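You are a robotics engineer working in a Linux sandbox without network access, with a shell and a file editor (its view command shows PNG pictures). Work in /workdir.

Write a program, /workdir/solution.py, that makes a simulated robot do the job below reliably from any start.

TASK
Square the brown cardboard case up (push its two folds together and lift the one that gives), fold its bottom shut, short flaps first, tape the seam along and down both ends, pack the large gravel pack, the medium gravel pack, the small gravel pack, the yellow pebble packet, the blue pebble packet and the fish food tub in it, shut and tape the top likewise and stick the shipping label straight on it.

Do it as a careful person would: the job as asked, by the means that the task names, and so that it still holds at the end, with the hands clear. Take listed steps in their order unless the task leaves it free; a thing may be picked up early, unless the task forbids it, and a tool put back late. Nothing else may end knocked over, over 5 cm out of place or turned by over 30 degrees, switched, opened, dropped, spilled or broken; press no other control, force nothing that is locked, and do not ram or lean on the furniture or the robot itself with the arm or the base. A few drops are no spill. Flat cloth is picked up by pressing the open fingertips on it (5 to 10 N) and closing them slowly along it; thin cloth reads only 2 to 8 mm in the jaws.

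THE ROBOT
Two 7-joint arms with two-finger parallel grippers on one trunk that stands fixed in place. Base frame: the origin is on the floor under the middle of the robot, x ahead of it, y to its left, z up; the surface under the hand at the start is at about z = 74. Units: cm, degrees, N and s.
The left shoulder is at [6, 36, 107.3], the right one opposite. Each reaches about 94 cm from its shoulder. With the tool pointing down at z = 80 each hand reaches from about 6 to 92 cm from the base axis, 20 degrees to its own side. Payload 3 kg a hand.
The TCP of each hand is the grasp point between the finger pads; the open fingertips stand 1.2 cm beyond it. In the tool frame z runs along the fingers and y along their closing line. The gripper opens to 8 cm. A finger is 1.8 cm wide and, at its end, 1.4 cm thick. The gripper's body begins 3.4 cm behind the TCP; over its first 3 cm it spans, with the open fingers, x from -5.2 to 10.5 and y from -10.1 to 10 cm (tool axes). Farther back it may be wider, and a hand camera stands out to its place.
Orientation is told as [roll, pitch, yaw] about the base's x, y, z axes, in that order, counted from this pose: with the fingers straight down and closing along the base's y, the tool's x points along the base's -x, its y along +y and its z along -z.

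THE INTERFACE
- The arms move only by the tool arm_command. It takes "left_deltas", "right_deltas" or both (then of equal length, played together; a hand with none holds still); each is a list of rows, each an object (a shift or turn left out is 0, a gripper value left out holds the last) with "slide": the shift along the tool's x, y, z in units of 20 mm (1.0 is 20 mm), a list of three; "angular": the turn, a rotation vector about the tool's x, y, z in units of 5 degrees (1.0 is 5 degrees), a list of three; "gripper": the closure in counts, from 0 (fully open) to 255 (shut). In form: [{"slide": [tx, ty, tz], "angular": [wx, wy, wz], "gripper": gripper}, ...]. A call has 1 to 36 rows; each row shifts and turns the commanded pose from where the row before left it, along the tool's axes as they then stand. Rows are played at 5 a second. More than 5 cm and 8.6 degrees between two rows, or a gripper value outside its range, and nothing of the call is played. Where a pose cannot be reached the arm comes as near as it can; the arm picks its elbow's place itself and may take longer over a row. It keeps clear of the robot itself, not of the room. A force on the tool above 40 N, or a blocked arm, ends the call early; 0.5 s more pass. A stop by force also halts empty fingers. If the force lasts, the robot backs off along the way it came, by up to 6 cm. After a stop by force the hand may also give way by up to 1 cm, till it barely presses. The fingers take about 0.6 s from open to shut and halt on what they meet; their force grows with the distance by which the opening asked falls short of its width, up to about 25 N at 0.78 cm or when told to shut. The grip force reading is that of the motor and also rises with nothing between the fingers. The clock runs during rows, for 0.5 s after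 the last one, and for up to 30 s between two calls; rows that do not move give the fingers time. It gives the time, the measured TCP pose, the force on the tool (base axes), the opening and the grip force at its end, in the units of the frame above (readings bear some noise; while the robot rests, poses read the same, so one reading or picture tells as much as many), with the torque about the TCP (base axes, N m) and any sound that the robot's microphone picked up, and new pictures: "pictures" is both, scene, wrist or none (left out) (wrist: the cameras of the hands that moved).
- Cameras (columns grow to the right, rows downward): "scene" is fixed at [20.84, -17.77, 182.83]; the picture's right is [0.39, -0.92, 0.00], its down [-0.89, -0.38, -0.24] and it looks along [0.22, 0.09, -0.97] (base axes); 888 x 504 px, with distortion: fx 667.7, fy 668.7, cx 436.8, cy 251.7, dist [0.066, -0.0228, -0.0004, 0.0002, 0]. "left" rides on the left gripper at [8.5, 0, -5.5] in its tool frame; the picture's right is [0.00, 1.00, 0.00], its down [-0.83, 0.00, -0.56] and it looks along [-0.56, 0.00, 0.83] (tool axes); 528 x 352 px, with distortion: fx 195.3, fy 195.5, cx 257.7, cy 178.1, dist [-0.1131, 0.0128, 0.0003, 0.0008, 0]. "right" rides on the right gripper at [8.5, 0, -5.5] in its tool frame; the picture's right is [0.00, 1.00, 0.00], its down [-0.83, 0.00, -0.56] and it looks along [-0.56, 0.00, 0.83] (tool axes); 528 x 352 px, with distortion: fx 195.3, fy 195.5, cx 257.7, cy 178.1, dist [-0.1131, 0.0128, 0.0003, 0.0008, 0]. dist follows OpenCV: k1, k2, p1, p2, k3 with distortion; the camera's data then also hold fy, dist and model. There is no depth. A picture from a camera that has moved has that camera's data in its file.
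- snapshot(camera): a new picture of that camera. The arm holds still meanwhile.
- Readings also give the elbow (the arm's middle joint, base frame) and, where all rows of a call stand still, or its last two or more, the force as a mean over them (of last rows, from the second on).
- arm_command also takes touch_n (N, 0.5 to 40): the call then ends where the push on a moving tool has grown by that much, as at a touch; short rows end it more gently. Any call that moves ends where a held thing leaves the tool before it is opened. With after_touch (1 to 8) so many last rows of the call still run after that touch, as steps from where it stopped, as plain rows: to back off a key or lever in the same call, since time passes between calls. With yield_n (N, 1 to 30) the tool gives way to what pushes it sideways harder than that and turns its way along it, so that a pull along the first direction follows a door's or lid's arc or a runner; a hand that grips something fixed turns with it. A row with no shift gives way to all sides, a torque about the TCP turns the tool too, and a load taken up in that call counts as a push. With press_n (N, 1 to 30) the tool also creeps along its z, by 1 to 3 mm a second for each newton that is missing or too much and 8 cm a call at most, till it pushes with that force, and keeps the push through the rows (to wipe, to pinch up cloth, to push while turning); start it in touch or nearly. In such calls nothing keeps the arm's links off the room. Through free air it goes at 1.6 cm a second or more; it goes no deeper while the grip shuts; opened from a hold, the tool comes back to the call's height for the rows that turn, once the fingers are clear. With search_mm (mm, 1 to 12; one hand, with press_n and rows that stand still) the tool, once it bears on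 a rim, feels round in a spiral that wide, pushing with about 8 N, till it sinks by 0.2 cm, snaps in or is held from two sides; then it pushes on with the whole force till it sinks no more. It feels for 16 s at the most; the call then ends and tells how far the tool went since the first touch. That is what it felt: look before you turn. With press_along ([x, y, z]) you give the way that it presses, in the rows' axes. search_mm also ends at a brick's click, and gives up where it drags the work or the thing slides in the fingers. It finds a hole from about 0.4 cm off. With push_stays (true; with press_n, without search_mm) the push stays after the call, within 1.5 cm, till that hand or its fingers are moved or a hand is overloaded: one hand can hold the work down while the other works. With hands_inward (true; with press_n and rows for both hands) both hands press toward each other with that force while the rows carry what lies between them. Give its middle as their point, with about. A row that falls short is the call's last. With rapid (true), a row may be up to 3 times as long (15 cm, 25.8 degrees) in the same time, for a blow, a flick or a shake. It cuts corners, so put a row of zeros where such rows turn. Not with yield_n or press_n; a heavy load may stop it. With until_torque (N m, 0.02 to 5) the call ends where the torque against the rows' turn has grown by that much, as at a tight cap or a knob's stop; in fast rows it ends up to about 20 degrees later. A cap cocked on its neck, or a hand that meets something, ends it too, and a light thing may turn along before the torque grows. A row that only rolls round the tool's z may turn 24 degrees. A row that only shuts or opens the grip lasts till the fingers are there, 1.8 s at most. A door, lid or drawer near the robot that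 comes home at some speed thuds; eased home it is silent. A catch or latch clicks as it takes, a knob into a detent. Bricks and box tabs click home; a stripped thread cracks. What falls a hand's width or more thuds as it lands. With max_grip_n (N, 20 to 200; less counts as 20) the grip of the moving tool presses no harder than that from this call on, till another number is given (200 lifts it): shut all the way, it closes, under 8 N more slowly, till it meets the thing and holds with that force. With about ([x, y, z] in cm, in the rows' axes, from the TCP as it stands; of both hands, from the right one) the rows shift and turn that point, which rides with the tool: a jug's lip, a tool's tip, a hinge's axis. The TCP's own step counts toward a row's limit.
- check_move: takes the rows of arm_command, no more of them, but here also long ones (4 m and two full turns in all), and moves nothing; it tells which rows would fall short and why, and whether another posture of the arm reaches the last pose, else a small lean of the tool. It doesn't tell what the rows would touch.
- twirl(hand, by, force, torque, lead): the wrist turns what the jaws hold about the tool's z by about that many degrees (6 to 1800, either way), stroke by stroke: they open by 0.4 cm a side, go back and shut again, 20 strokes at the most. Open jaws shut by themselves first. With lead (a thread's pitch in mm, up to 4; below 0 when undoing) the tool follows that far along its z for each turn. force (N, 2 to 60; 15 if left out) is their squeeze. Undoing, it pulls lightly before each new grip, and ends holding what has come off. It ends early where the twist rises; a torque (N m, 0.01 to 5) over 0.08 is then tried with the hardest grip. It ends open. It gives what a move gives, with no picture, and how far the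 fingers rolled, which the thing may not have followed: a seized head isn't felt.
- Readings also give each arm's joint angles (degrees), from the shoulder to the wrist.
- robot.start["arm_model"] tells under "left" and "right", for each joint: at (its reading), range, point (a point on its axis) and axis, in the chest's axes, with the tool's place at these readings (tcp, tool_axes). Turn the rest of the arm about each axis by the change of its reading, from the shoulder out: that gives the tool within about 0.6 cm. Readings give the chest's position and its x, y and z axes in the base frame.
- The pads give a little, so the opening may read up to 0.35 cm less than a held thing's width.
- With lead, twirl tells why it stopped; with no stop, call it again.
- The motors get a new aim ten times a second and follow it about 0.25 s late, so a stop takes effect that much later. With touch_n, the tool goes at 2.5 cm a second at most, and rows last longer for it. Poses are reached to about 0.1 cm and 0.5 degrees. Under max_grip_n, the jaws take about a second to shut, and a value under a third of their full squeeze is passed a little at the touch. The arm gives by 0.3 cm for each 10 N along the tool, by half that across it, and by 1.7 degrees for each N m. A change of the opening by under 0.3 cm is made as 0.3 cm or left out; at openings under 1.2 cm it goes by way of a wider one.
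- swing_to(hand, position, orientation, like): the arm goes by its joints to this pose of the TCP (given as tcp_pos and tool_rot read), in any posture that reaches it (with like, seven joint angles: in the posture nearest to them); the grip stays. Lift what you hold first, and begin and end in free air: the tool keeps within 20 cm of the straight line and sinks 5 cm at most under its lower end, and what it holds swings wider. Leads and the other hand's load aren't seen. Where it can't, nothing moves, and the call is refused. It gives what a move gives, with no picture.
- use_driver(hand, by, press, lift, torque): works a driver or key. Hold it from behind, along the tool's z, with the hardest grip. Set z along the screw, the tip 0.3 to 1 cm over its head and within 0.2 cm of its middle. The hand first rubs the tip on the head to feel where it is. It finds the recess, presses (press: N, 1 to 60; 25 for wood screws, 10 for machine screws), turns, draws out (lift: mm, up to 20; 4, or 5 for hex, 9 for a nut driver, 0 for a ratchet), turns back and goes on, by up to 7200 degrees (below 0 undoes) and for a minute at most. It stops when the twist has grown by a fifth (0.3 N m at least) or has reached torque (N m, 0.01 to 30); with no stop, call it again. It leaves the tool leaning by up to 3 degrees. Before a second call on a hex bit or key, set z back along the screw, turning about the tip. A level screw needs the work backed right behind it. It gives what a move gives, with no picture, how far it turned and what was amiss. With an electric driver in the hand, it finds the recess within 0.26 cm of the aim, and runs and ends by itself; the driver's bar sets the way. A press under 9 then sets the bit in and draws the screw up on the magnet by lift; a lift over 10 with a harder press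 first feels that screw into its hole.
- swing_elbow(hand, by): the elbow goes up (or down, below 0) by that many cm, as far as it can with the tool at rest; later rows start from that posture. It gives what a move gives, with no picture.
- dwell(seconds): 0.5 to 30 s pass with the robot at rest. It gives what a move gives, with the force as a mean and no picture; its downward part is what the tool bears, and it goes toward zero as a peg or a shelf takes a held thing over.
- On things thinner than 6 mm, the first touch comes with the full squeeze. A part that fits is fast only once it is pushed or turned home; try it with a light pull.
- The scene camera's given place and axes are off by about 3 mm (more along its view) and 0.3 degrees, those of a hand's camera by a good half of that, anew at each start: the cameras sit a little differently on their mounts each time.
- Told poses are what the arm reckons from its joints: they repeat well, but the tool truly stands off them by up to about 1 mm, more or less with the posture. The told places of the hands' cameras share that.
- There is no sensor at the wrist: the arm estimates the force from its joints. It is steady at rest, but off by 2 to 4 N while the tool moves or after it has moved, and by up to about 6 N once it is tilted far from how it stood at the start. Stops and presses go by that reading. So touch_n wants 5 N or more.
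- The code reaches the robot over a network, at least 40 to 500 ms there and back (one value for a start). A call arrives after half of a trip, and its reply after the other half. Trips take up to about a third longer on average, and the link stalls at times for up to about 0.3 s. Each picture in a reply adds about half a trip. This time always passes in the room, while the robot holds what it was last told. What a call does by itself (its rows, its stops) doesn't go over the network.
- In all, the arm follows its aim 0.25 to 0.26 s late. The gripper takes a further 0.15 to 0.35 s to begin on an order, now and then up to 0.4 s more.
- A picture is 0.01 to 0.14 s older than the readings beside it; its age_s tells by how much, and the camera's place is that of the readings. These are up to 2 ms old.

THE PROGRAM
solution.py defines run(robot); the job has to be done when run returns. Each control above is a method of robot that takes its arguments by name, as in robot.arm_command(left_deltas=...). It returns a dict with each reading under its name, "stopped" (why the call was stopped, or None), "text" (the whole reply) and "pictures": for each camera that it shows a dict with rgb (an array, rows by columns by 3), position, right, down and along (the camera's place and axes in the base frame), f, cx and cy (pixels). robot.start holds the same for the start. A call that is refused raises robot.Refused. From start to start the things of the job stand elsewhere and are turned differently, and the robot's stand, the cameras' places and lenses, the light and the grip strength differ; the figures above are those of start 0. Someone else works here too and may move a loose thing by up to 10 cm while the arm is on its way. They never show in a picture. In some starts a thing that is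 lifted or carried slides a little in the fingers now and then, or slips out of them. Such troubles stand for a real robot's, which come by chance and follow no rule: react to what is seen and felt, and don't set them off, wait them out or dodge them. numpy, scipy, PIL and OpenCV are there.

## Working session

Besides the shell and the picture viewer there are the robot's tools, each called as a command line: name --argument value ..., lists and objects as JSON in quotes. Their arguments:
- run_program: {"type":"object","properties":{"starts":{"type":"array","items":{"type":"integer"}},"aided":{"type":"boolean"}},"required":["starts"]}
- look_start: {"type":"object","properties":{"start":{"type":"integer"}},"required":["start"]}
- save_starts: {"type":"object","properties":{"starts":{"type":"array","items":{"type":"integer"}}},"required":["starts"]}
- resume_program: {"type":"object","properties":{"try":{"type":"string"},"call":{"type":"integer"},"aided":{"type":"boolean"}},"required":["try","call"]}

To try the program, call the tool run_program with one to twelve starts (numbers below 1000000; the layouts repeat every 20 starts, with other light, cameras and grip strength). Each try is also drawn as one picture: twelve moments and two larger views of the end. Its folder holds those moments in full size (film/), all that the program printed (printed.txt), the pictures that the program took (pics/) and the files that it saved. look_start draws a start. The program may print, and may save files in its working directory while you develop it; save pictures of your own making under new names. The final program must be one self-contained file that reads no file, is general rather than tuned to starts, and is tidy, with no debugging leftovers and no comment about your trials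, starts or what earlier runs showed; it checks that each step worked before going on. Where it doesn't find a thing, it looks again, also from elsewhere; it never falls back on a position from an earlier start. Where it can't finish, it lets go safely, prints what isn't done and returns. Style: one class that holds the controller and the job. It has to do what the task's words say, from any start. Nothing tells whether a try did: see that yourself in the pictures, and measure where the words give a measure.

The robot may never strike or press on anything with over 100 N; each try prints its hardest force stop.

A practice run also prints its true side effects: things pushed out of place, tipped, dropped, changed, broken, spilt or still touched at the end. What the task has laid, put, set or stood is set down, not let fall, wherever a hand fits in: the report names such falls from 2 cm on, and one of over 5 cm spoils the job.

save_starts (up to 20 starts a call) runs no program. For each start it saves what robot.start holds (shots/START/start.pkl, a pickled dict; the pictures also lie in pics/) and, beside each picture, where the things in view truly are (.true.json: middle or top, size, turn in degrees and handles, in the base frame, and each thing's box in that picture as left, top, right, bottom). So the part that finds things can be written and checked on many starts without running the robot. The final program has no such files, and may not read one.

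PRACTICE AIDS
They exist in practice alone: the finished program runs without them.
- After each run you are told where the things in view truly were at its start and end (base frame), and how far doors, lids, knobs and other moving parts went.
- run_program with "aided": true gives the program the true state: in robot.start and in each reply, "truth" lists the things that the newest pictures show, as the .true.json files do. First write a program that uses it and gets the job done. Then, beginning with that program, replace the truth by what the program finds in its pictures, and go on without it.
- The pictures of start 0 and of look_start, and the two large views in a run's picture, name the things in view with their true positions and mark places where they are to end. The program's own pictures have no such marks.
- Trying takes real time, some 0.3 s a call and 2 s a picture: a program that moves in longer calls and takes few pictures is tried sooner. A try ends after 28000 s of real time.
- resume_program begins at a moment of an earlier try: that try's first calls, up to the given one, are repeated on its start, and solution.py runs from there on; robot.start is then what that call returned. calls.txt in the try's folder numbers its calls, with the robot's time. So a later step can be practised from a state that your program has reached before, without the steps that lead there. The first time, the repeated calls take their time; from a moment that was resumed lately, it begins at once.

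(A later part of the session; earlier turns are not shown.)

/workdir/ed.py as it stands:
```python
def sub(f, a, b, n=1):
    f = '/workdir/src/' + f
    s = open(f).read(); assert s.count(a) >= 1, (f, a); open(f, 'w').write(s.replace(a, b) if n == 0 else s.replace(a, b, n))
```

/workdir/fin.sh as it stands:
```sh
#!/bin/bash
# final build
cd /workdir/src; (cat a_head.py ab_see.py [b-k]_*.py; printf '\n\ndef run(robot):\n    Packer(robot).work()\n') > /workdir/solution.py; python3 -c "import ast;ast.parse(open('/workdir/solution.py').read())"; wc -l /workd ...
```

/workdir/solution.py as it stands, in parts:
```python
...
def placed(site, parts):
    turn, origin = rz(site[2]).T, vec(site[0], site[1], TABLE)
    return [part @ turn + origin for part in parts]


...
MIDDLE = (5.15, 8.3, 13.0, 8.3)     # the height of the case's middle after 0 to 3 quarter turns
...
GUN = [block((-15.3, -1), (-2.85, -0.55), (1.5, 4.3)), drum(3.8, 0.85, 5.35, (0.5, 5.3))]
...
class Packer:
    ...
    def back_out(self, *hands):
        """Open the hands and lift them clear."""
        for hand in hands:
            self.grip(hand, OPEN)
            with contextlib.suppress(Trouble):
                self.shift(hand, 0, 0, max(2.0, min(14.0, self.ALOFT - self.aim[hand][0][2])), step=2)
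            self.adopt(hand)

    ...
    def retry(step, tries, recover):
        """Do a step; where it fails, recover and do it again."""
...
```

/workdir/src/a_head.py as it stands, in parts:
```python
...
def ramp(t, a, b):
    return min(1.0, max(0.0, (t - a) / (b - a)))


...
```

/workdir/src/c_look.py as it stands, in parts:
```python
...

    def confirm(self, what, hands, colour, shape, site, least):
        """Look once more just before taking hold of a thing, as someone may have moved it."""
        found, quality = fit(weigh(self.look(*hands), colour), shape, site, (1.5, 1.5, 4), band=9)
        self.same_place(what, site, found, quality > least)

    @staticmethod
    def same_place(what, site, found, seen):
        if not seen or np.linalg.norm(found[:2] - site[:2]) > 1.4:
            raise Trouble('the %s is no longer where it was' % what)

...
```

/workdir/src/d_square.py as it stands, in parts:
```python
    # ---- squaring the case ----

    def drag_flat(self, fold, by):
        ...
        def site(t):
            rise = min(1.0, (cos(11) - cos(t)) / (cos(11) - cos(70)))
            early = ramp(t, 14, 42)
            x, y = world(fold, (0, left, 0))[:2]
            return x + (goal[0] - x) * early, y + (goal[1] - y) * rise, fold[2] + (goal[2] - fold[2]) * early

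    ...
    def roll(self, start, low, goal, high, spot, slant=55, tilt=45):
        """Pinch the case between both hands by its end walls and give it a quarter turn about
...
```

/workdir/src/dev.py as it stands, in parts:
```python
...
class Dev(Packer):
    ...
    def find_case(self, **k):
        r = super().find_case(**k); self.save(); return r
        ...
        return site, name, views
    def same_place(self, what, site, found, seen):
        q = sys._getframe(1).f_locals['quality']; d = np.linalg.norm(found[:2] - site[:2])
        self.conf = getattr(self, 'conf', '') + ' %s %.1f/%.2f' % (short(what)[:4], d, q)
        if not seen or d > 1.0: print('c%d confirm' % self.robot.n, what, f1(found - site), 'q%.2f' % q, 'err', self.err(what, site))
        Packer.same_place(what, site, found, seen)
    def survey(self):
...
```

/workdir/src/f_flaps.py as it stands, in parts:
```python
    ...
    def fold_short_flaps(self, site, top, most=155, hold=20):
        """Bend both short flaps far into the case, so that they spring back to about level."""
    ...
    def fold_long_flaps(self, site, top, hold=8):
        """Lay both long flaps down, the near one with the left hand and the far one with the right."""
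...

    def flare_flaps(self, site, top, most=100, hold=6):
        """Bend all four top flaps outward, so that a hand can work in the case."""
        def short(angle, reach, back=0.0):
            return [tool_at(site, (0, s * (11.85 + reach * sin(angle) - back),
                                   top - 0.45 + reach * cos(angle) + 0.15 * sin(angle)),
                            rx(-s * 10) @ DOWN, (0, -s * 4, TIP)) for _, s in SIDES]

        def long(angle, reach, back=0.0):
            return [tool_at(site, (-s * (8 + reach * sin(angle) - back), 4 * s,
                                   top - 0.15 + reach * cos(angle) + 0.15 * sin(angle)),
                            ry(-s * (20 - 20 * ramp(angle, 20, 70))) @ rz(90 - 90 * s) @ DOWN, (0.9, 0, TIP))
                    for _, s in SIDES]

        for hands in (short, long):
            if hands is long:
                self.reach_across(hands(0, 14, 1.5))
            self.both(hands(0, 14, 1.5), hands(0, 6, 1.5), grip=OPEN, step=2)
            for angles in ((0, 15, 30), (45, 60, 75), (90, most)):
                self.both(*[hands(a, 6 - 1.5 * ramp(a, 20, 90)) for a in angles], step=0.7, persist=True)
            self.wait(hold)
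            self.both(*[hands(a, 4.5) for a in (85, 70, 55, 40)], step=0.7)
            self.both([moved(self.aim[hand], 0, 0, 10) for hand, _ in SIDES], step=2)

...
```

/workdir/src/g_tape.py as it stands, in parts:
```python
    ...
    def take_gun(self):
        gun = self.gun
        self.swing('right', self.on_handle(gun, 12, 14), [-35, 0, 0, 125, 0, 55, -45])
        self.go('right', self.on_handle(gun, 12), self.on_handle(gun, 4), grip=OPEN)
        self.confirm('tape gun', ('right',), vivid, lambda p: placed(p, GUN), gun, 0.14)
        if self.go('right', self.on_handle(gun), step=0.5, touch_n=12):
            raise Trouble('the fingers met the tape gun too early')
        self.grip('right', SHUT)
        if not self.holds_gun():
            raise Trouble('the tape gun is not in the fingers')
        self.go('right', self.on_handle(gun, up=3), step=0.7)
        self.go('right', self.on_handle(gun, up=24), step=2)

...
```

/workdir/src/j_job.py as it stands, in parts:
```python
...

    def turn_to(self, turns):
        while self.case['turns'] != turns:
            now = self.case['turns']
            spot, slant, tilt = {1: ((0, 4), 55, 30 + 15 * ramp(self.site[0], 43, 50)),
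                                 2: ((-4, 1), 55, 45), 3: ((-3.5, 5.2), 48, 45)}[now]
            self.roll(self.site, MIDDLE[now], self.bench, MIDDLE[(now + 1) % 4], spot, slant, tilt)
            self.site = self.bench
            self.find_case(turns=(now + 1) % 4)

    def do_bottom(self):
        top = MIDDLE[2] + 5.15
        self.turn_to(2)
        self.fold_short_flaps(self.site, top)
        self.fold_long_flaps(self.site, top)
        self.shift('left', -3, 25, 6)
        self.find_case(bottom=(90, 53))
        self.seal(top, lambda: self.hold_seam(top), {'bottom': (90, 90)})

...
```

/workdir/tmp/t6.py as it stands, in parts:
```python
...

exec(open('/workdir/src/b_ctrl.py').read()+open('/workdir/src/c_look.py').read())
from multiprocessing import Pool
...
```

```bash
cd /workdir; for k in tape labe flat; do echo $k $(cat runs/1[01]*/log.txt | grep "^confirm" | grep -oE "$k [0-9.]+/[0-9.]+" | cut -d' ' -f2 | sort -n | tail -14); done; sed -n 146,306p src/ab_see.py
```

```text
tape 0.5/0.42 0.5/0.42 0.5/0.44 0.6/0.30 0.6/0.33 0.6/0.34 0.6/0.35 0.7/0.39 0.7/0.39 0.8/0.35 0.8/0.37 1.0/0.30 1.6/0.34 1.7/0.36
labe 0.3/0.60 0.3/0.65 0.3/0.66 0.3/0.66 0.5/0.71 0.6/0.63 0.6/0.66 0.6/0.69 0.6/0.71 0.7/0.55 0.7/0.67 0.7/0.70 0.8/0.58 0.8/0.68
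flat 0.4/0.72 0.5/0.65 0.5/0.65 0.5/0.66 0.5/0.71 0.5/0.73 0.6/0.64 0.6/0.70 0.6/0.71 0.6/0.71 0.6/0.72 0.6/0.74 0.7/0.68 0.7/0.69
    so the lower rim of its roll moves along an arc. None if the roll is not seen on that arc."""
    dips = np.arange(-8, 24, 0.2)
    arc = np.array([ry(dip) @ vec(13.5, 6.3, -3.8) + vec(-10.3, 0, 1.4) for dip in dips])
    tone = sample(view, view['tone'], (arc @ (pose[1] @ DOWN @ ry(21)).T + pose[0])[None])[0]
    warmth = np.nan_to_num(tone[:, 0] - tone[:, 1], nan=0.2)
    past = np.flatnonzero((np.maximum.accumulate(warmth) > 0.45) & (warmth < 0.12))
    return 27.6 * sin(dips[past[0]] - 1) if len(past) else None


def above(values, level, softness):
    return np.clip((values - level) / softness, -1, 1)


def card(tone):
    return np.minimum(above(tone[..., 0] - tone[..., 1], 0.22, 0.15), above(-tone[..., 1], 0.05, 0.05))


def dark(tone):
    return above(-tone[..., 2], 0.7, 0.3)


def black(tone):
    light = np.exp(tone[..., 2])
    around = cv2.GaussianBlur(cv2.dilate(cv2.GaussianBlur(light, (0, 0), 2), np.ones((25, 25))), (0, 0), 10)
    tint = np.abs(cv2.GaussianBlur(tone, (0, 0), 1.5)[..., :2]).max(axis=-1)
    return np.minimum(above(-light / np.clip(around, 0.45, 1), -0.56, 0.3), above(-tint, -0.3, 0.08))


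def white(tone):
    return above(tone[..., 1] - tone[..., 0], -0.2, 0.1)


def vivid(tone):
    return np.maximum(above(tone[..., 0] - tone[..., 1], 0.62, 0.15), above(tone[..., 1] - tone[..., 0], 0.45, 0.3))


def yellow(tone):
    fine, coarse = (cv2.GaussianBlur(tone, (0, 0), blur) for blur in (1.2, 3))
    return np.minimum.reduce([above(fine[..., 0] - fine[..., 1], 0.1, 0.11), above(-fine[..., 1], 0.03, 0.05),
                              above(coarse[..., 1] - coarse[..., 0], -0.36, 0.05)])


def blue(tone):
    return above(cv2.GaussianBlur(tone[..., 1], (0, 0), 1.0), 0.17, 0.08)


def red(tone):
    return np.minimum(above(tone[..., 0], 0.45, 0.2), above(-tone[..., 1], -0.08, 0.05))


def pink(tone):
    return np.minimum(above(tone[..., 0], 0.3, 0.1), above(tone[..., 1], 0.08, 0.05))


def weigh(views, colour):
    return [(view, np.float32(colour(view['tone']) * view['seen'])) for view in views]


def support(evidence, shape):
    """How much evidence the shape covers. A shape is a list of parts, or parts and holes."""
    parts, holes = shape if isinstance(shape, tuple) else (shape, ())
    total = 0.0
    for view, weights in evidence:
        mask = outline(view, parts, holes)
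        total += cv2.mean(weights, mask)[0] * cv2.countNonZero(mask)
    return total


def match(evidence, shape, band):
    """From 0 to 1: how well the shape's outline follows an edge of the evidence."""
    parts, holes = shape if isinstance(shape, tuple) else (shape, ())
    inner, outer, brush = [], [], np.ones((2 * band + 1,) * 2, np.uint8)
    for view, weights in evidence:
        mask = outline(view, parts, holes)
        inner.append(weights[(mask > cv2.erode(mask, brush)) & view['seen']])
        outer.append(weights[(mask < cv2.dilate(mask, brush)) & view['seen']])
    inner, outer = np.concatenate(inner), np.concatenate(outer)
    return (inner.mean() - outer.mean()) / 2 if min(len(inner), len(outer)) > 50 else 0.0


def climb(score, guess, steps, spans=()):
    """The parameters near the guess with the highest score, and that score. With spans, a grid
    of so many steps to each side is searched first."""
    guess, steps = np.array(guess, float), np.array(steps, float)

    def cost(offset):
        return -score(guess + steps * offset)

    spans = list(spans) + [0] * (len(steps) - len(spans))
    best = np.array(min(itertools.product(*[range(-n, n + 1) for n in spans]), key=cost), float)
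    for size in (1.0, 0.2):
        simplex = np.vstack([best, best + size * np.eye(len(best))])
        best = minimize(cost, best, method='Nelder-Mead',
                        options={'initial_simplex': simplex, 'xatol': 0.02, 'fatol': 1e9, 'maxfev': 300}).x
    return guess + steps * best, -cost(best)


def fit(evidence, shape, guess, steps, spans=(), band=4):
    """The parameters for which shape(parameters) covers the evidence best, and how well it then matches."""
    found, _ = climb(lambda p: support(evidence, shape(p)), guess, steps, spans)
    return found, match(evidence, shape(found), band)


def contrast(view, weights, corners):
    """From 0 to 1: how much higher the evidence is just inside a convex thing's outline than just outside."""
    hull = cv2.convexHull(np.float32(pixels(view, corners)))[:, 0]
    hull = np.vstack([hull, hull[:1]])
    run = np.append(0, np.cumsum(np.linalg.norm(np.diff(hull, axis=0), axis=1)))
    rim = np.column_stack([np.interp(np.arange(60) * run[-1] / 60, run, c) for c in hull.T])
    out = (np.roll(rim, -1, 0) - np.roll(rim, 1, 0))[:, ::-1] * (1, -1)
    out /= np.linalg.norm(out, axis=1, keepdims=True) + 1e-9
    uv = np.float32(rim + vec(-5, -3, -1.5, 0.5, 2, 4)[:, None, None] * out * max(0.8, run[-1] / 180))
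    values = cv2.remap(weights, uv[..., 0], uv[..., 1], cv2.INTER_LINEAR, borderValue=np.nan)
    return float(np.nansum(values[:3] - values[3:])) / values.size


def settle(view, weights, size, guess, spans=(2, 2, 1)):
    """The site near the guess at which a small thing has the highest contrast, and that contrast."""
    shape = goods_shape(size)
    return climb(lambda p: contrast(view, weights, placed(p, shape)[0]), guess, (0.5, 0.5, 6), spans)


def search(view, weights, size, xs, ys, count=3):
    """The likeliest sites of a small thing in a part of the table, each with its contrast."""
    grid = np.meshgrid(np.arange(*xs, 0.25), np.arange(*ys, 0.25), indexing='ij')
    plan = np.nan_to_num(sample(view, weights, np.dstack([*grid, np.full_like(grid[0], TABLE + 0.7 * size[2])])))
    u, v = np.meshgrid(*[np.arange(-8, 8.1, 0.25)] * 2, indexing='ij')
    yaws, scores = range(0, 180, 15), []
    for yaw in yaws:
        beyond = np.maximum(abs(u * cos(yaw) + v * sin(yaw)) - size[0] / 2, abs(v * cos(yaw) - u * sin(yaw)) - size[1] / 2)
        inner, outer = (-1.2 < beyond) & (beyond < 0), (0.2 < beyond) & (beyond < 1.6)
        scores.append(cv2.filter2D(plan, -1, inner / inner.sum() - outer / outer.sum()))
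    scores, found = np.where(grid[0] > xs[0] + 2.5, scores, -2), []
    for _ in range(count):
        k, i, j = np.unravel_index(scores.argmax(), scores.shape)
        scores[:, np.hypot(grid[0] - grid[0][i, j], grid[1] - grid[1][i, j]) < 5] = -2
        found.append(settle(view, weights, size, (grid[0][i, j], grid[1][i, j], yaws[k])))
    return [(site, quality) for site, quality in found if xs[0] + 1.5 < site[0] < xs[1]]


# name: size, colour, the hand's pitch and roll in the case, and the place of the TCP there
GOODS = {
    'large gravel pack': ((10.8, 5.4, 3.9), black, 10, -28, (-0.9, -6.0, 4.9)),
    'medium gravel pack': ((9.2, 5.0, 3.3), black, 24, 31, (0.5, 5.8, 4.8)),
    'small gravel pack': ((7.0, 4.4, 2.8), black, 24, 0, (0.8, 0.0, 3.0)),
    'yellow pebble packet': ((7.6, 4.7, 2.6), yellow, 8, -20, (-0.8, -6.5, 7.6)),
    'blue pebble packet': ((7.6, 4.7, 2.6), blue, 10, 21, (-0.8, 6.2, 7.1)),
    'fish food tub': ((4.8, 4.8, 3.8), red, 15, 0, (0.5, 0.0, 6.3)),
}


def goods_shape(size):
    return [drum(0, 0, size[0] / 2, (TRAY_FLOOR, TRAY_FLOOR + size[2]))] if size[0] == size[1] else pillow(size)
```

```bash
cd /workdir; cat > tmp/e1.py <<'E'
from ed import sub
sub('c_look.py', "def confirm(self, what, hands, colour, shape, site, least):", "def confirm(self, what, hands, colour, shape, site, least, slack=1.4):")
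sub('c_look.py', "self.same_place(what, site, found, quality > least)", "self.same_place(what, site, found, quality > least, slack)")
sub('c_look.py', "def same_place(what, site, found, seen):", "def same_place(what, site, found, seen, slack=1.4):")
sub('c_look.py', "site[:2]) > 1.4:", "site[:2]) > slack:")
sub('g_tape.py', "placed(p, GUN), gun, 0.14)", "placed(p, GUN), gun, 0.14, 2.0)")
sub('dev.py', "def same_place(self, what, site, found, seen):", "def same_place(self, what, site, found, seen, slack=1.4):")
sub('dev.py', "Packer.same_place(what, site, found, seen)", "Packer.same_place(what, site, found, seen, slack)")
s=open('src/j_job.py').read()
a=s.index("    def turn_to"); b=s.index("    def do_bottom")
s=s[:a]+'''    def look_again(self):
        self.back_out('left', 'right')
        self.find_case()

    def turn_to(self, turns):
        def once():
            now = self.case['turns']
            spot, slant, tilt = {1: ((0, 4), 55, 30 + 15 * ramp(self.site[0], 43, 50)),
                                 2: ((-4, 1), 55, 45), 3: ((-3.5, 5.2), 48, 45)}[now]
            self.roll(self.site, MIDDLE[now], self.bench, MIDDLE[(now + 1) % 4], spot, slant, tilt)

        while self.case['turns'] != turns:
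            self.retry(once, 3, self.look_again)
            self.site = self.bench
            self.find_case(turns=(self.case['turns'] + 1) % 4)

'''+s[b:]
open('src/j_job.py','w').write(s)
sub('j_job.py', """        self.fold_short_flaps(self.site, top)
        self.fold_long_flaps(self.site, top)
""", """        self.retry(lambda: self.fold_short_flaps(self.site, top), 2, lambda: self.back_out('left', 'right'))
        self.retry(lambda: self.fold_long_flaps(self.site, top), 2, lambda: self.back_out('left', 'right'))
""")
sub('d_square.py', "    # ---- squaring the case ----", "\n    # ---- squaring the case ----")
sub('f_flaps.py', "step=2)\n\n\n    def flare", "step=2)\n\n    def flare")
E
python3 -c "exec(open('tmp/e1.py').read())"; ./fin.sh; python3 -m pyflakes solution.py 2>&1 | head; grep -n -B3 -A2 "^class Packer\|^# ---- shapes" solution.py | head -30; tail -3 src/a_head.py; awk 'length>130' solution.py | wc -l
```

```text
1451 /workdir/solution.py
python3.13: No module named pyflakes
97-def moved(pose, *shift):
98-    return pose[0] + vec(*shift), pose[1]
99-
100:# ---- shapes: lists of convex parts, each given by its corners ----
101-
102-def block(xs, ys, zs):
--
398-
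399-
400-
401:class Packer:
402-    HOME = {'left': (vec(34, 20, 116), DOWN), 'right': (vec(34, -48, 116), DOWN)}
403-    ALOFT = 116
def moved(pose, *shift):
    return pose[0] + vec(*shift), pose[1]

1
```

run_program --starts '[118,119,101,115,109,103]'

```text
start 118: the program ran to its end; ended at 1236 s after 531 calls; force stops 0; side effects: none; picture: runs/115_start118/film.png
truly, at the start (base frame, cm): brown cardboard case middle [44.0, -10.0, 74.1], turned -90.0 degrees; large gravel pack middle [32.7, 12.0, 76.3], turned -92.0 degrees; brown cardboard case inside top [39.5, -10.0, 82.3], turned -90.0 degrees; medium gravel pack middle [41.0, 12.0, 76.0], turned -89.0 degrees; small gravel pack middle [49.3, 12.0, 75.8], turned -86.0 degrees; yellow pebble packet middle [32.7, 22.7, 75.7], turned -88.0 degrees; blue pebble packet middle [41.0, 22.7, 75.7], turned -93.0 degrees; fish food tub middle [49.3, 22.7, 76.3], turned -90.0 degrees; shipping label middle [61.5, -45.0, 81.5], turned -90.0 degrees; brown cardboard case back top flap middle [53.1, -26.0, 75.0], turned to 0.0 degrees (shut 90.0, open 0.0); cardboard case leaflet middle [74.0, -12.0, 87.3], turned -90.0 degrees; teal t-shirt middle [71.1, 32.9, 77.4], its own corners (two of the hem, then the upper outer ends) [[72.3, 29.7, 75.2], [72.9, 32.3, 74.5], [79.7, 38.8, 74.5], [61.2, 30.2, 74.6]], the middle of its top edge [69.4, 37.3, 74.6], 21% lying open; brown cardboard case back wall middle [44.0, -26.0, 75.0], turned to 178.0 degrees (shut 90.0, open 0.0); pink washing tub middle [71.0, 32.8, 77.5], turned 0.0 degrees; brown cardboard case front top flap middle [53.0, -10.0, 74.1], turned to 0.0 degrees (shut 90.0, open 0.0); label feeder middle [65.0, -45.0,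 77.7], turned -90.0 degrees
truly, at the end (base frame, cm): brown cardboard case middle [54.2, -21.1, 79.1], turned -89.0 degrees; shipping label middle [42.2, -21.6, 84.3], turned 1.0 degrees; brown cardboard case right top flap middle [46.2, -29.6, 83.8], turned to 89.9 degrees (shut 90.0, open 0.0); brown cardboard case right wall middle [46.3, -33.6, 79.1], turned to 88.7 degrees (shut 90.0, open 0.0); blue tape gun middle [44.3, -57.0, 76.9], turned 9.0 degrees; brown cardboard case back top flap middle [42.0, -21.7, 84.1], turned to 90.2 degrees (shut 90.0, open 0.0); order tray middle [41.0, 16.5, 74.6], turned -90.0 degrees; brown cardboard case front top flap middle [50.2, -21.2, 84.1], turned to 90.1 degrees (shut 90.0, open 0.0)
truly, parts that move: brown cardboard case back top flap turns from 90 (shut) to 0 (open) degrees: 0 at the start, -97 to 90.3 on the way, 90.2 at the end; brown cardboard case back wall turns from 90 (shut) to 0 (open) degrees: 178 at the start, 46.5 to 178 on the way, 91.3 at the end; brown cardboard case front top flap turns from 90 (shut) to 0 (open) degrees: 0 at the start, -99.8 to 90.5 on the way, 90.1 at the end; brown cardboard case left top flap turns from 90 (shut) to 0 (open) degrees: 0 at the start, -96.7 to 102.7 on the way, 89.9 at the end; brown cardboard case back bottom flap turns from 90 (shut) to 0 (open) degrees: 0 at the start, 0 to 90.4 on the way, 90 at the end; brown cardboard case left wall turns from 90 (shut) to 0 (open) degrees: 2 at the start, 2 to 133.5 on the way, 88.7 at the end; brown cardboard case left bottom flap turns from 90 (shut) to 0 (open) degrees: 0 at the start, 0 to 149.1 on the way, 89.7 at the end; brown cardboard case front bottom flap turns from 90 (shut) to 0 (open) degrees: 0 at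 the start, 0 to 90.5 on the way, 90 at the end
Tape: 0.0 cm of the seam are bare, and it runs 7.0 and 6.0 cm down the ends.
Trying again, as the fingers came down on something.
Trying again, as the fingers came down on something.
Tape: 0.0 cm of the seam are bare, and it runs 7.0 and 7.0 cm down the ends.
Label: it lies 1 degrees off the line of the seam.
The case is packed, taped and labelled.

start 119: the program ran to its end; ended at 1052 s after 530 calls; force stops 0; side effects: none; picture: runs/115_start119/film.png
truly, at the start (base frame, cm): brown cardboard case middle [44.0, -10.0, 74.1], turned -90.0 degrees; large gravel pack middle [32.7, 12.0, 76.3], turned -92.0 degrees; brown cardboard case inside top [39.5, -10.0, 82.3], turned -90.0 degrees; medium gravel pack middle [41.0, 12.0, 76.0], turned -89.0 degrees; small gravel pack middle [49.3, 12.0, 75.8], turned -86.0 degrees; blue pebble packet middle [41.0, 22.7, 75.7], turned -93.0 degrees; fish food tub middle [49.3, 22.7, 76.3], turned -90.0 degrees; shipping label middle [61.5, -45.0, 81.5], turned -90.0 degrees; brown cardboard case back top flap middle [53.1, -26.0, 75.0], turned to 0.0 degrees (shut 90.0, open 0.0); brown cardboard case right top flap middle [52.7, -30.0, 74.4], turned to -0.0 degrees (shut 90.0, open 0.0); brown cardboard case back wall middle [44.0, -26.0, 75.0], turned to 178.0 degrees (shut 90.0, open 0.0); brown cardboard case right wall middle [44.0, -30.0, 74.4], turned to 2.0 degrees (shut 90.0, open 0.0); brown cardboard case front top flap middle [53.0, -10.0, 74.1], turned to 0.0 degrees (shut 90.0, open 0.0); cardboard case leaflet middle [74.0, -12.0, 87.3], turned -90.0 degrees; teal t-shirt middle [71.1, 32.9, 77.4], its own corners (two of the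 hem, then the upper outer ends) [[72.3, 29.7, 75.2], [72.9, 32.3, 74.5], [79.7, 38.8, 74.5], [61.2, 30.2, 74.6]], the middle of its top edge [69.4, 37.3, 74.6], 21% lying open; brown cardboard case back bottom flap middle [35.0, -26.0, 75.0], turned to 0.0 degrees (shut 90.0, open 0.0)
truly, at the end (base frame, cm): shipping label middle [41.0, -22.6, 84.3], turned -1.0 degrees; brown cardboard case right top flap middle [45.4, -30.1, 83.8], turned to 89.9 degrees (shut 90.0, open 0.0); brown cardboard case right wall middle [45.6, -34.1, 79.1], turned to 87.6 degrees (shut 90.0, open 0.0); brown cardboard case back top flap middle [41.5, -22.3, 84.1], turned to 90.2 degrees (shut 90.0, open 0.0); blue tape gun middle [44.4, -57.2, 76.9], turned 9.0 degrees; order tray middle [41.0, 16.5, 74.6], turned -90.0 degrees; brown cardboard case front top flap middle [49.7, -21.6, 84.1], turned to 89.9 degrees (shut 90.0, open 0.0)
truly, parts that move: brown cardboard case back top flap turns from 90 (shut) to 0 (open) degrees: 0 at the start, -101.8 to 90.3 on the way, 90.2 at the end; brown cardboard case right top flap turns from 90 (shut) to 0 (open) degrees: -0 at the start, -97.5 to 102.4 on the way, 89.9 at the end; brown cardboard case back wall turns from 90 (shut) to 0 (open) degrees: 178 at the start, 46.8 to 178 on the way, 92.4 at the end; brown cardboard case right wall turns from 90 (shut) to 0 (open) degrees: 2 at the start, 2 to 133.2 on the way, 87.6 at the end; brown cardboard case front top flap turns from 90 (shut) to 0 (open) degrees: 0 at the start, -100.6 to 90 on the way, 89.9 at the end; brown cardboard case back bottom flap turns from 90 (shut) to 0 (open) degrees: 0 at the start, 0 to 90.4 on the way, 90 at the end; brown cardboard case left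 top flap turns from 90 (shut) to 0 (open) degrees: 0 at the start, -99 to 102.3 on the way, 89.9 at the end; brown cardboard case left wall turns from 90 (shut) to 0 (open) degrees: 2 at the start, 2 to 133.2 on the way, 87.6 at the end
Tape: 0.0 cm of the seam are bare, and it runs 6.8 and 6.0 cm down the ends.
Trying again, as the blue pebble packet is no longer where it was.
Tape: 0.0 cm of the seam are bare, and it runs 7.0 and 7.0 cm down the ends.
Label: it lies 1 degrees off the line of the seam.
The case is packed, taped and labelled.

start 101: the program ran to its end; ended at 1058 s after 504 calls; force stops 0; side effects: none; picture: runs/115_start101/film.png
truly, at the start (base frame, cm): brown cardboard case middle [44.5, -13.7, 74.1], turned -95.0 degrees; large gravel pack middle [47.1, 15.1, 76.3], turned 4.0 degrees; brown cardboard case inside top [40.1, -13.3, 82.3], turned -95.0 degrees; medium gravel pack middle [46.2, 23.3, 76.0], turned 7.0 degrees; small gravel pack middle [45.3, 31.6, 75.8], turned 10.0 degrees; yellow pebble packet middle [36.4, 13.9, 75.7], turned 8.0 degrees; blue pebble packet middle [35.6, 22.2, 75.7], turned 3.0 degrees; fish food tub middle [34.7, 30.5, 76.3], turned 6.0 degrees; shipping label middle [63.6, -49.3, 81.5], turned -88.0 degrees; teal t-shirt middle [71.2, 27.9, 77.4], its own corners (two of the hem, then the upper outer ends) [[72.3, 24.7, 75.2], [73.0, 27.3, 74.5], [79.8, 33.7, 74.5], [61.2, 25.2, 74.6]], the middle of its top edge [69.5, 32.3, 74.6], 21% lying open; pink washing tub middle [71.0, 27.8, 77.5], turned 0.0 degrees; brown cardboard case back top flap middle [52.2, -30.4, 75.0], turned to 0.0 degrees (shut 90.0, open 0.0); brown cardboard case front top flap middle [53.6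, -14.5, 74.1], turned to 0.0 degrees (shut 90.0, open 0.0); order tray middle [41.7, 22.8, 74.6], turned 6.0 degrees; brown cardboard case back wall middle [43.2, -29.6, 75.0], turned to 178.0 degrees (shut 90.0, open 0.0); brown cardboard case left top flap middle [53.6, -10.4, 74.8], turned to 0.0 degrees (shut 90.0, open 0.0)
truly, at the end (base frame, cm): brown cardboard case middle [53.2, -25.9, 79.1], turned -89.0 degrees; shipping label middle [40.5, -26.3, 84.3], turned 2.0 degrees; brown cardboard case right top flap middle [45.0, -34.5, 83.8], turned to 89.9 degrees (shut 90.0, open 0.0); brown cardboard case back top flap middle [40.9, -26.7, 84.1], turned to 90.2 degrees (shut 90.0, open 0.0); brown cardboard case right wall middle [45.2, -38.5, 79.1], turned to 87.9 degrees (shut 90.0, open 0.0); brown cardboard case front top flap middle [49.1, -26.0, 84.2], turned to 89.7 degrees (shut 90.0, open 0.0); order tray middle [41.7, 22.8, 74.6], turned 6.0 degrees; brown cardboard case back wall middle [36.9, -26.8, 79.1], turned to 92.1 degrees (shut 90.0, open 0.0)
truly, parts that move: brown cardboard case back top flap turns from 90 (shut) to 0 (open) degrees: 0 at the start, -99.2 to 90.3 on the way, 90.2 at the end; brown cardboard case front top flap turns from 90 (shut) to 0 (open) degrees: 0 at the start, -98.3 to 90 on the way, 89.7 at the end; brown cardboard case back wall turns from 90 (shut) to 0 (open) degrees: 178 at the start, 46.5 to 178 on the way, 92.1 at the end; brown cardboard case left top flap turns from 90 (shut) to 0 (open) degrees: 0 at the start, -96.7 to 100.9 on the way, 89.9 at the end; brown cardboard case left wall turns from 90 (shut) to 0 (open) degrees: 2 at the start, 2 to 133.5 on the way, 87.9 at the end; brown cardboard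 case back bottom flap turns from 90 (shut) to 0 (open) degrees: 0 at the start, 0 to 90.3 on the way, 90 at the end; brown cardboard case front bottom flap turns from 90 (shut) to 0 (open) degrees: 0 at the start, 0 to 90.4 on the way, 90 at the end; brown cardboard case left bottom flap turns from 90 (shut) to 0 (open) degrees: 0 at the start, 0 to 146.4 on the way, 89.7 at the end
Tape: 0.0 cm of the seam are bare, and it runs 7.0 and 6.2 cm down the ends.
Tape: 0.0 cm of the seam are bare, and it runs 7.0 and 7.0 cm down the ends.
Label: it lies 0 degrees off the line of the seam.
The case is packed, taped and labelled.

start 115: the program ran to its end; ended at 1320 s after 546 calls; force stops 0; side effects: none; picture: runs/115_start115/film.png
truly, at the start (base frame, cm): brown cardboard case middle [38.9, -24.5, 74.1], turned -92.0 degrees; large gravel pack middle [32.7, 2.0, 76.3], turned -92.0 degrees; brown cardboard case inside top [34.4, -24.3, 82.3], turned -92.0 degrees; medium gravel pack middle [41.0, 2.0, 76.0], turned -89.0 degrees; small gravel pack middle [49.3, 2.0, 75.8], turned -86.0 degrees; yellow pebble packet middle [32.7, 12.7, 75.7], turned -88.0 degrees; blue pebble packet middle [41.0, 12.7, 75.7], turned -93.0 degrees; fish food tub middle [49.3, 12.7, 76.3], turned -90.0 degrees; shipping label middle [61.5, -55.0, 81.5], turned -90.0 degrees; brown cardboard case back top flap middle [47.4, -40.7, 75.0], turned to 0.0 degrees (shut 90.0, open 0.0); order tray middle [41.0, 6.5, 74.6], turned -90.0 degrees; brown cardboard case back wall middle [38.4, -40.4, 75.0], turned to 178.0 degrees (shut 90.0, open 0.0); brown cardboard case front top flap middle [47.9, -24.8, 74.1], turned to 0.0 degrees (shut 90.0, open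 0.0); brown cardboard case left top flap middle [47.7, -20.7, 74.8], turned to 0.0 degrees (shut 90.0, open 0.0); label feeder middle [65.0, -55.0, 77.7], turned -90.0 degrees; brown cardboard case back bottom flap middle [29.3, -40.1, 75.0], turned to 0.0 degrees (shut 90.0, open 0.0)
truly, at the end (base frame, cm): brown cardboard case middle [53.7, -31.4, 79.1], turned -89.0 degrees; shipping label middle [41.0, -31.5, 84.3], turned 0.0 degrees; brown cardboard case right top flap middle [45.5, -39.9, 83.8], turned to 89.9 degrees (shut 90.0, open 0.0); brown cardboard case back top flap middle [41.5, -32.1, 84.1], turned to 90.2 degrees (shut 90.0, open 0.0); brown cardboard case right wall middle [45.7, -43.9, 79.1], turned to 88.0 degrees (shut 90.0, open 0.0); brown cardboard case front top flap middle [49.7, -31.4, 84.2], turned to 89.4 degrees (shut 90.0, open 0.0); brown cardboard case back wall middle [37.4, -32.2, 79.1], turned to 92.0 degrees (shut 90.0, open 0.0); brown cardboard case left top flap middle [45.6, -23.7, 83.8], turned to 89.9 degrees (shut 90.0, open 0.0); order tray middle [41.0, 6.5, 74.6], turned -90.0 degrees
truly, parts that move: brown cardboard case back top flap turns from 90 (shut) to 0 (open) degrees: 0 at the start, -96.9 to 90.3 on the way, 90.2 at the end; brown cardboard case back wall turns from 90 (shut) to 0 (open) degrees: 178 at the start, 46.3 to 178 on the way, 92 at the end; brown cardboard case front top flap turns from 90 (shut) to 0 (open) degrees: 0 at the start, -98.1 to 90 on the way, 89.4 at the end; brown cardboard case left top flap turns from 90 (shut) to 0 (open) degrees: 0 at the start, -95.3 to 100.7 on the way, 89.9 at the end; brown cardboard case back bottom flap turns from 90 (shut) to 0 (open) degrees: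 0 at the start, 0 to 90.3 on the way, 90 at the end; brown cardboard case left wall turns from 90 (shut) to 0 (open) degrees: 2 at the start, 2 to 133.7 on the way, 88 at the end; brown cardboard case left bottom flap turns from 90 (shut) to 0 (open) degrees: 0 at the start, 0 to 147.9 on the way, 89.7 at the end; brown cardboard case front bottom flap turns from 90 (shut) to 0 (open) degrees: 0 at the start, 0 to 90.4 on the way, 90 at the end
Tape: 0.0 cm of the seam are bare, and it runs 6.8 and 6.2 cm down the ends.
Trying again, as the tape gun does not sit right in the fingers.
Trying again, as stopped in row 7 (right hand): the held thing left the tool.
Tape: 0.0 cm of the seam are bare, and it runs 7.0 and 7.0 cm down the ends.
Label: it lies 0 degrees off the line of the seam.
The case is packed, taped and labelled.

start 109: the program ran to its end; ended at 1118 s after 550 calls; force stops 0; side effects: none; picture: runs/115_start109/film.png
truly, at the start (base frame, cm): brown cardboard case middle [62.6, -9.2, 74.1], turned -89.0 degrees; large gravel pack middle [52.7, 12.0, 76.3], turned -92.0 degrees; brown cardboard case inside top [58.1, -9.3, 82.3], turned -89.0 degrees; medium gravel pack middle [61.0, 12.0, 76.0], turned -89.0 degrees; small gravel pack middle [69.3, 12.0, 75.8], turned -86.0 degrees; yellow pebble packet middle [52.7, 22.7, 75.7], turned -88.0 degrees; blue pebble packet middle [61.0, 22.7, 75.7], turned -93.0 degrees; fish food tub middle [69.3, 22.7, 76.3], turned -90.0 degrees; shipping label middle [81.5, -45.0, 81.5], turned -90.0 degrees; order tray middle [61.0, 16.5, 74.6], turned -90.0 degrees; brown cardboard case back bottom flap middle [53.7, -25.3, 75.0], turned to 0.0 degrees (shut 90.0, open 0.0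); brown cardboard case back wall middle [62.8, -25.2, 75.0], turned to 178.0 degrees (shut 90.0, open 0.0); brown cardboard case front bottom flap middle [53.6, -9.3, 74.1], turned to 0.0 degrees (shut 90.0, open 0.0); brown cardboard case left bottom flap middle [53.9, -5.3, 74.8], turned to 0.0 degrees (shut 90.0, open 0.0); brown cardboard case left wall middle [62.6, -5.2, 74.8], turned to 2.0 degrees (shut 90.0, open 0.0); brown cardboard case back top flap middle [71.8, -25.1, 75.0], turned to 0.0 degrees (shut 90.0, open 0.0)
truly, at the end (base frame, cm): brown cardboard case middle [60.8, -21.7, 79.1], turned -91.0 degrees; shipping label middle [48.1, -21.5, 84.3], turned -1.0 degrees; brown cardboard case right top flap middle [52.4, -30.0, 83.8], turned to 89.9 degrees (shut 90.0, open 0.0); brown cardboard case right wall middle [52.5, -34.1, 79.1], turned to 88.1 degrees (shut 90.0, open 0.0); brown cardboard case back top flap middle [48.5, -22.1, 84.1], turned to 90.2 degrees (shut 90.0, open 0.0)
truly, parts that move: brown cardboard case back bottom flap turns from 90 (shut) to 0 (open) degrees: 0 at the start, 0 to 90.3 on the way, 90 at the end; brown cardboard case back wall turns from 90 (shut) to 0 (open) degrees: 178 at the start, 45.9 to 178 on the way, 91.9 at the end; brown cardboard case front bottom flap turns from 90 (shut) to 0 (open) degrees: 0 at the start, 0 to 90.3 on the way, 90 at the end; brown cardboard case left bottom flap turns from 90 (shut) to 0 (open) degrees: 0 at the start, 0 to 147 on the way, 89.7 at the end; brown cardboard case left wall turns from 90 (shut) to 0 (open) degrees: 2 at the start, 2 to 134.1 on the way, 88.1 at the end; brown cardboard case back top flap turns from 90 (shut) to 0 (open) degrees: 0 at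 the start, -96.8 to 90.3 on the way, 90.2 at the end; brown cardboard case front top flap turns from 90 (shut) to 0 (open) degrees: 0 at the start, -99.9 to 90 on the way, 90 at the end; brown cardboard case left top flap turns from 90 (shut) to 0 (open) degrees: 0 at the start, -97 to 100.7 on the way, 89.9 at the end
Tape: 0.0 cm of the seam are bare, and it runs 7.0 and 6.8 cm down the ends.
Trying again, as stopped in row 3 (left hand): the held thing left the tool.
Trying again, as the fish food tub is no longer where it was.
Tape: 0.0 cm of the seam are bare, and it runs 7.0 and 7.0 cm down the ends.
Label: it lies 1 degrees off the line of the seam.
The case is packed, taped and labelled.

start 103: the program ran to its end; ended at 1068 s after 494 calls; force stops 0; side effects: none; picture: runs/115_start103/film.png
truly, at the start (base frame, cm): brown cardboard case middle [45.9, -18.8, 74.1], turned -81.0 degrees; large gravel pack middle [38.3, 20.7, 76.3], turned -180.0 degrees; brown cardboard case inside top [41.5, -19.5, 82.3], turned -81.0 degrees; medium gravel pack middle [38.7, 12.4, 76.0], turned -177.0 degrees; small gravel pack middle [39.0, 4.2, 75.8], turned -174.0 degrees; yellow pebble packet middle [49.0, 21.2, 75.7], turned -176.0 degrees; blue pebble packet middle [49.3, 12.9, 75.7], turned 179.0 degrees; fish food tub middle [49.7, 4.6, 76.3], turned -178.0 degrees; shipping label middle [66.9, -50.0, 81.5], turned -90.0 degrees; brown cardboard case back wall middle [48.3, -34.6, 75.0], turned to 178.0 degrees (shut 90.0, open 0.0); brown cardboard case back top flap middle [57.3, -33.2, 75.0], turned to 0.0 degrees (shut 90.0, open 0.0); brown cardboard case back bottom flap middle [39.4, -35.9, 75.0], turned to 0.0 degrees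 (shut 90.0, open 0.0); label feeder middle [70.4, -50.0, 77.7], turned -90.0 degrees; brown cardboard case front top flap middle [54.9, -17.4, 74.1], turned to 0.0 degrees (shut 90.0, open 0.0); brown cardboard case front bottom flap middle [37.0, -20.1, 74.1], turned to 0.0 degrees (shut 90.0, open 0.0); brown cardboard case left wall middle [45.3, -14.8, 74.8], turned to 2.0 degrees (shut 90.0, open 0.0)
truly, at the end (base frame, cm): brown cardboard case middle [55.9, -26.2, 79.1], turned -89.0 degrees; shipping label middle [43.5, -25.7, 84.3], turned 1.0 degrees; brown cardboard case right top flap middle [47.8, -34.5, 83.8], turned to 89.9 degrees (shut 90.0, open 0.0); brown cardboard case back top flap middle [43.6, -26.6, 84.1], turned to 90.2 degrees (shut 90.0, open 0.0); brown cardboard case right wall middle [47.8, -38.6, 79.1], turned to 89.3 degrees (shut 90.0, open 0.0); brown cardboard case front top flap middle [51.8, -26.3, 84.1], turned to 89.8 degrees (shut 90.0, open 0.0); brown cardboard case back wall middle [39.5, -26.6, 79.1], turned to 90.7 degrees (shut 90.0, open 0.0); order tray middle [43.1, 12.6, 74.6], turned -178.0 degrees
truly, parts that move: brown cardboard case back wall turns from 90 (shut) to 0 (open) degrees: 178 at the start, 46.4 to 178 on the way, 90.7 at the end; brown cardboard case back top flap turns from 90 (shut) to 0 (open) degrees: 0 at the start, -101.1 to 90.3 on the way, 90.2 at the end; brown cardboard case back bottom flap turns from 90 (shut) to 0 (open) degrees: 0 at the start, 0 to 90.3 on the way, 90 at the end; brown cardboard case front top flap turns from 90 (shut) to 0 (open) degrees: 0 at the start, -97.4 to 89.8 on the way, 89.8 at the end; brown cardboard case front bottom flap turns from 90 (shut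) to 0 (open) degrees: 0 at the start, 0 to 90.5 on the way, 90 at the end; brown cardboard case left wall turns from 90 (shut) to 0 (open) degrees: 2 at the start, 2 to 133.6 on the way, 89.3 at the end; brown cardboard case left top flap turns from 90 (shut) to 0 (open) degrees: 0 at the start, -98 to 100.8 on the way, 89.9 at the end; brown cardboard case left bottom flap turns from 90 (shut) to 0 (open) degrees: 0 at the start, 0 to 146.6 on the way, 89.7 at the end
Tape: 0.0 cm of the seam are bare, and it runs 5.8 and 6.2 cm down the ends.
Tape: 0.0 cm of the seam are bare, and it runs 7.0 and 7.0 cm down the ends.
Label: it lies 1 degrees off the line of the seam.
The case is packed, taped and labelled.
```

```bash
cd /workdir; for d in $(ls -d runs/* | sort | tail -6); do echo "== $d"; cut -c1-170 $d/printed.txt; done
```

```text
== runs/115_start101
Tape: 0.0 cm of the seam are bare, and it runs 7.0 and 6.2 cm down the ends.
Tape: 0.0 cm of the seam are bare, and it runs 7.0 and 7.0 cm down the ends.
Label: it lies 0 degrees off the line of the seam.
The case is packed, taped and labelled.
== runs/115_start103
Tape: 0.0 cm of the seam are bare, and it runs 5.8 and 6.2 cm down the ends.
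Tape: 0.0 cm of the seam are bare, and it runs 7.0 and 7.0 cm down the ends.
Label: it lies 1 degrees off the line of the seam.
The case is packed, taped and labelled.
== runs/115_start109
Tape: 0.0 cm of the seam are bare, and it runs 7.0 and 6.8 cm down the ends.
Trying again, as stopped in row 3 (left hand): the held thing left the tool.
Trying again, as the fish food tub is no longer where it was.
Tape: 0.0 cm of the seam are bare, and it runs 7.0 and 7.0 cm down the ends.
Label: it lies 1 degrees off the line of the seam.
The case is packed, taped and labelled.
== runs/115_start115
Tape: 0.0 cm of the seam are bare, and it runs 6.8 and 6.2 cm down the ends.
Trying again, as the tape gun does not sit right in the fingers.
Trying again, as stopped in row 7 (right hand): the held thing left the tool.
Tape: 0.0 cm of the seam are bare, and it runs 7.0 and 7.0 cm down the ends.
Label: it lies 0 degrees off the line of the seam.
The case is packed, taped and labelled.
== runs/115_start118
Tape: 0.0 cm of the seam are bare, and it runs 7.0 and 6.0 cm down the ends.
Trying again, as the fingers came down on something.
Trying again, as the fingers came down on something.
Tape: 0.0 cm of the seam are bare, and it runs 7.0 and 7.0 cm down the ends.
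Label: it lies 1 degrees off the line of the seam.
The case is packed, taped and labelled.
== runs/115_start119
Tape: 0.0 cm of the seam are bare, and it runs 6.8 and 6.0 cm down the ends.
Trying again, as the blue pebble packet is no longer where it was.
Tape: 0.0 cm of the seam are bare, and it runs 7.0 and 7.0 cm down the ends.
Label: it lies 1 degrees off the line of the seam.
The case is packed, taped and labelled.
```

```bash
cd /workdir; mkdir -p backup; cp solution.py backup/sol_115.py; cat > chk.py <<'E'
#!/usr/bin/env python3
import sys,glob,re,cv2,numpy as np,json
n=int(sys.argv[1]); runs=sorted(glob.glob('/workdir/runs/*'))[-n:]
if len(sys.argv)>2: runs=runs[int(sys.argv[2]):int(sys.argv[3])]
rows=[]
for r in runs:
    P=sorted(glob.glob(r+'/pics/*.png')); P=[p for p in P if not p.split('/')[-1].startswith('000')]
    pairs=[(a,b) for a,b in zip(P,P[1:]) if 'left' in a[-9:] and 'right' in b[-10:] and int(re.findall(r'(\d+)_right',b)[0])-int(re.findall(r'(\d+)_left',a)[0])==1]
    def crop(f,side):
        im=cv2.imread(f); x=20 if side==0 else 258
        return im[10:250,x:x+250]
    pk=int(sys.argv[4]) if len(sys.argv)>4 else -3
    t=[crop(pairs[6][0],0),crop(pairs[6][1],1),crop(pairs[pk][0],0),crop(pairs[pk][1],1),crop(pairs[-1][0],0),crop(pairs[-1][1],1)]
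    row=np.hstack(t); cv2.putText(row,r.split('start')[1],(3,18),0,0.6,(0,0,255),2); rows.append(row)
cv2.imwrite('/workdir/tmp/a.png',np.vstack(rows))
E
chmod +x chk.py; ls runs/115_start118/pics | head -12 | tr '\n' ' '; ./chk.py 6
```

```text
000_left.json 000_left.png 000_right.json 000_right.png 000_scene.json 000_scene.png 008_left.json 008_left.png 010_right.json 010_right.png 016_left.json 016_left.png 
```

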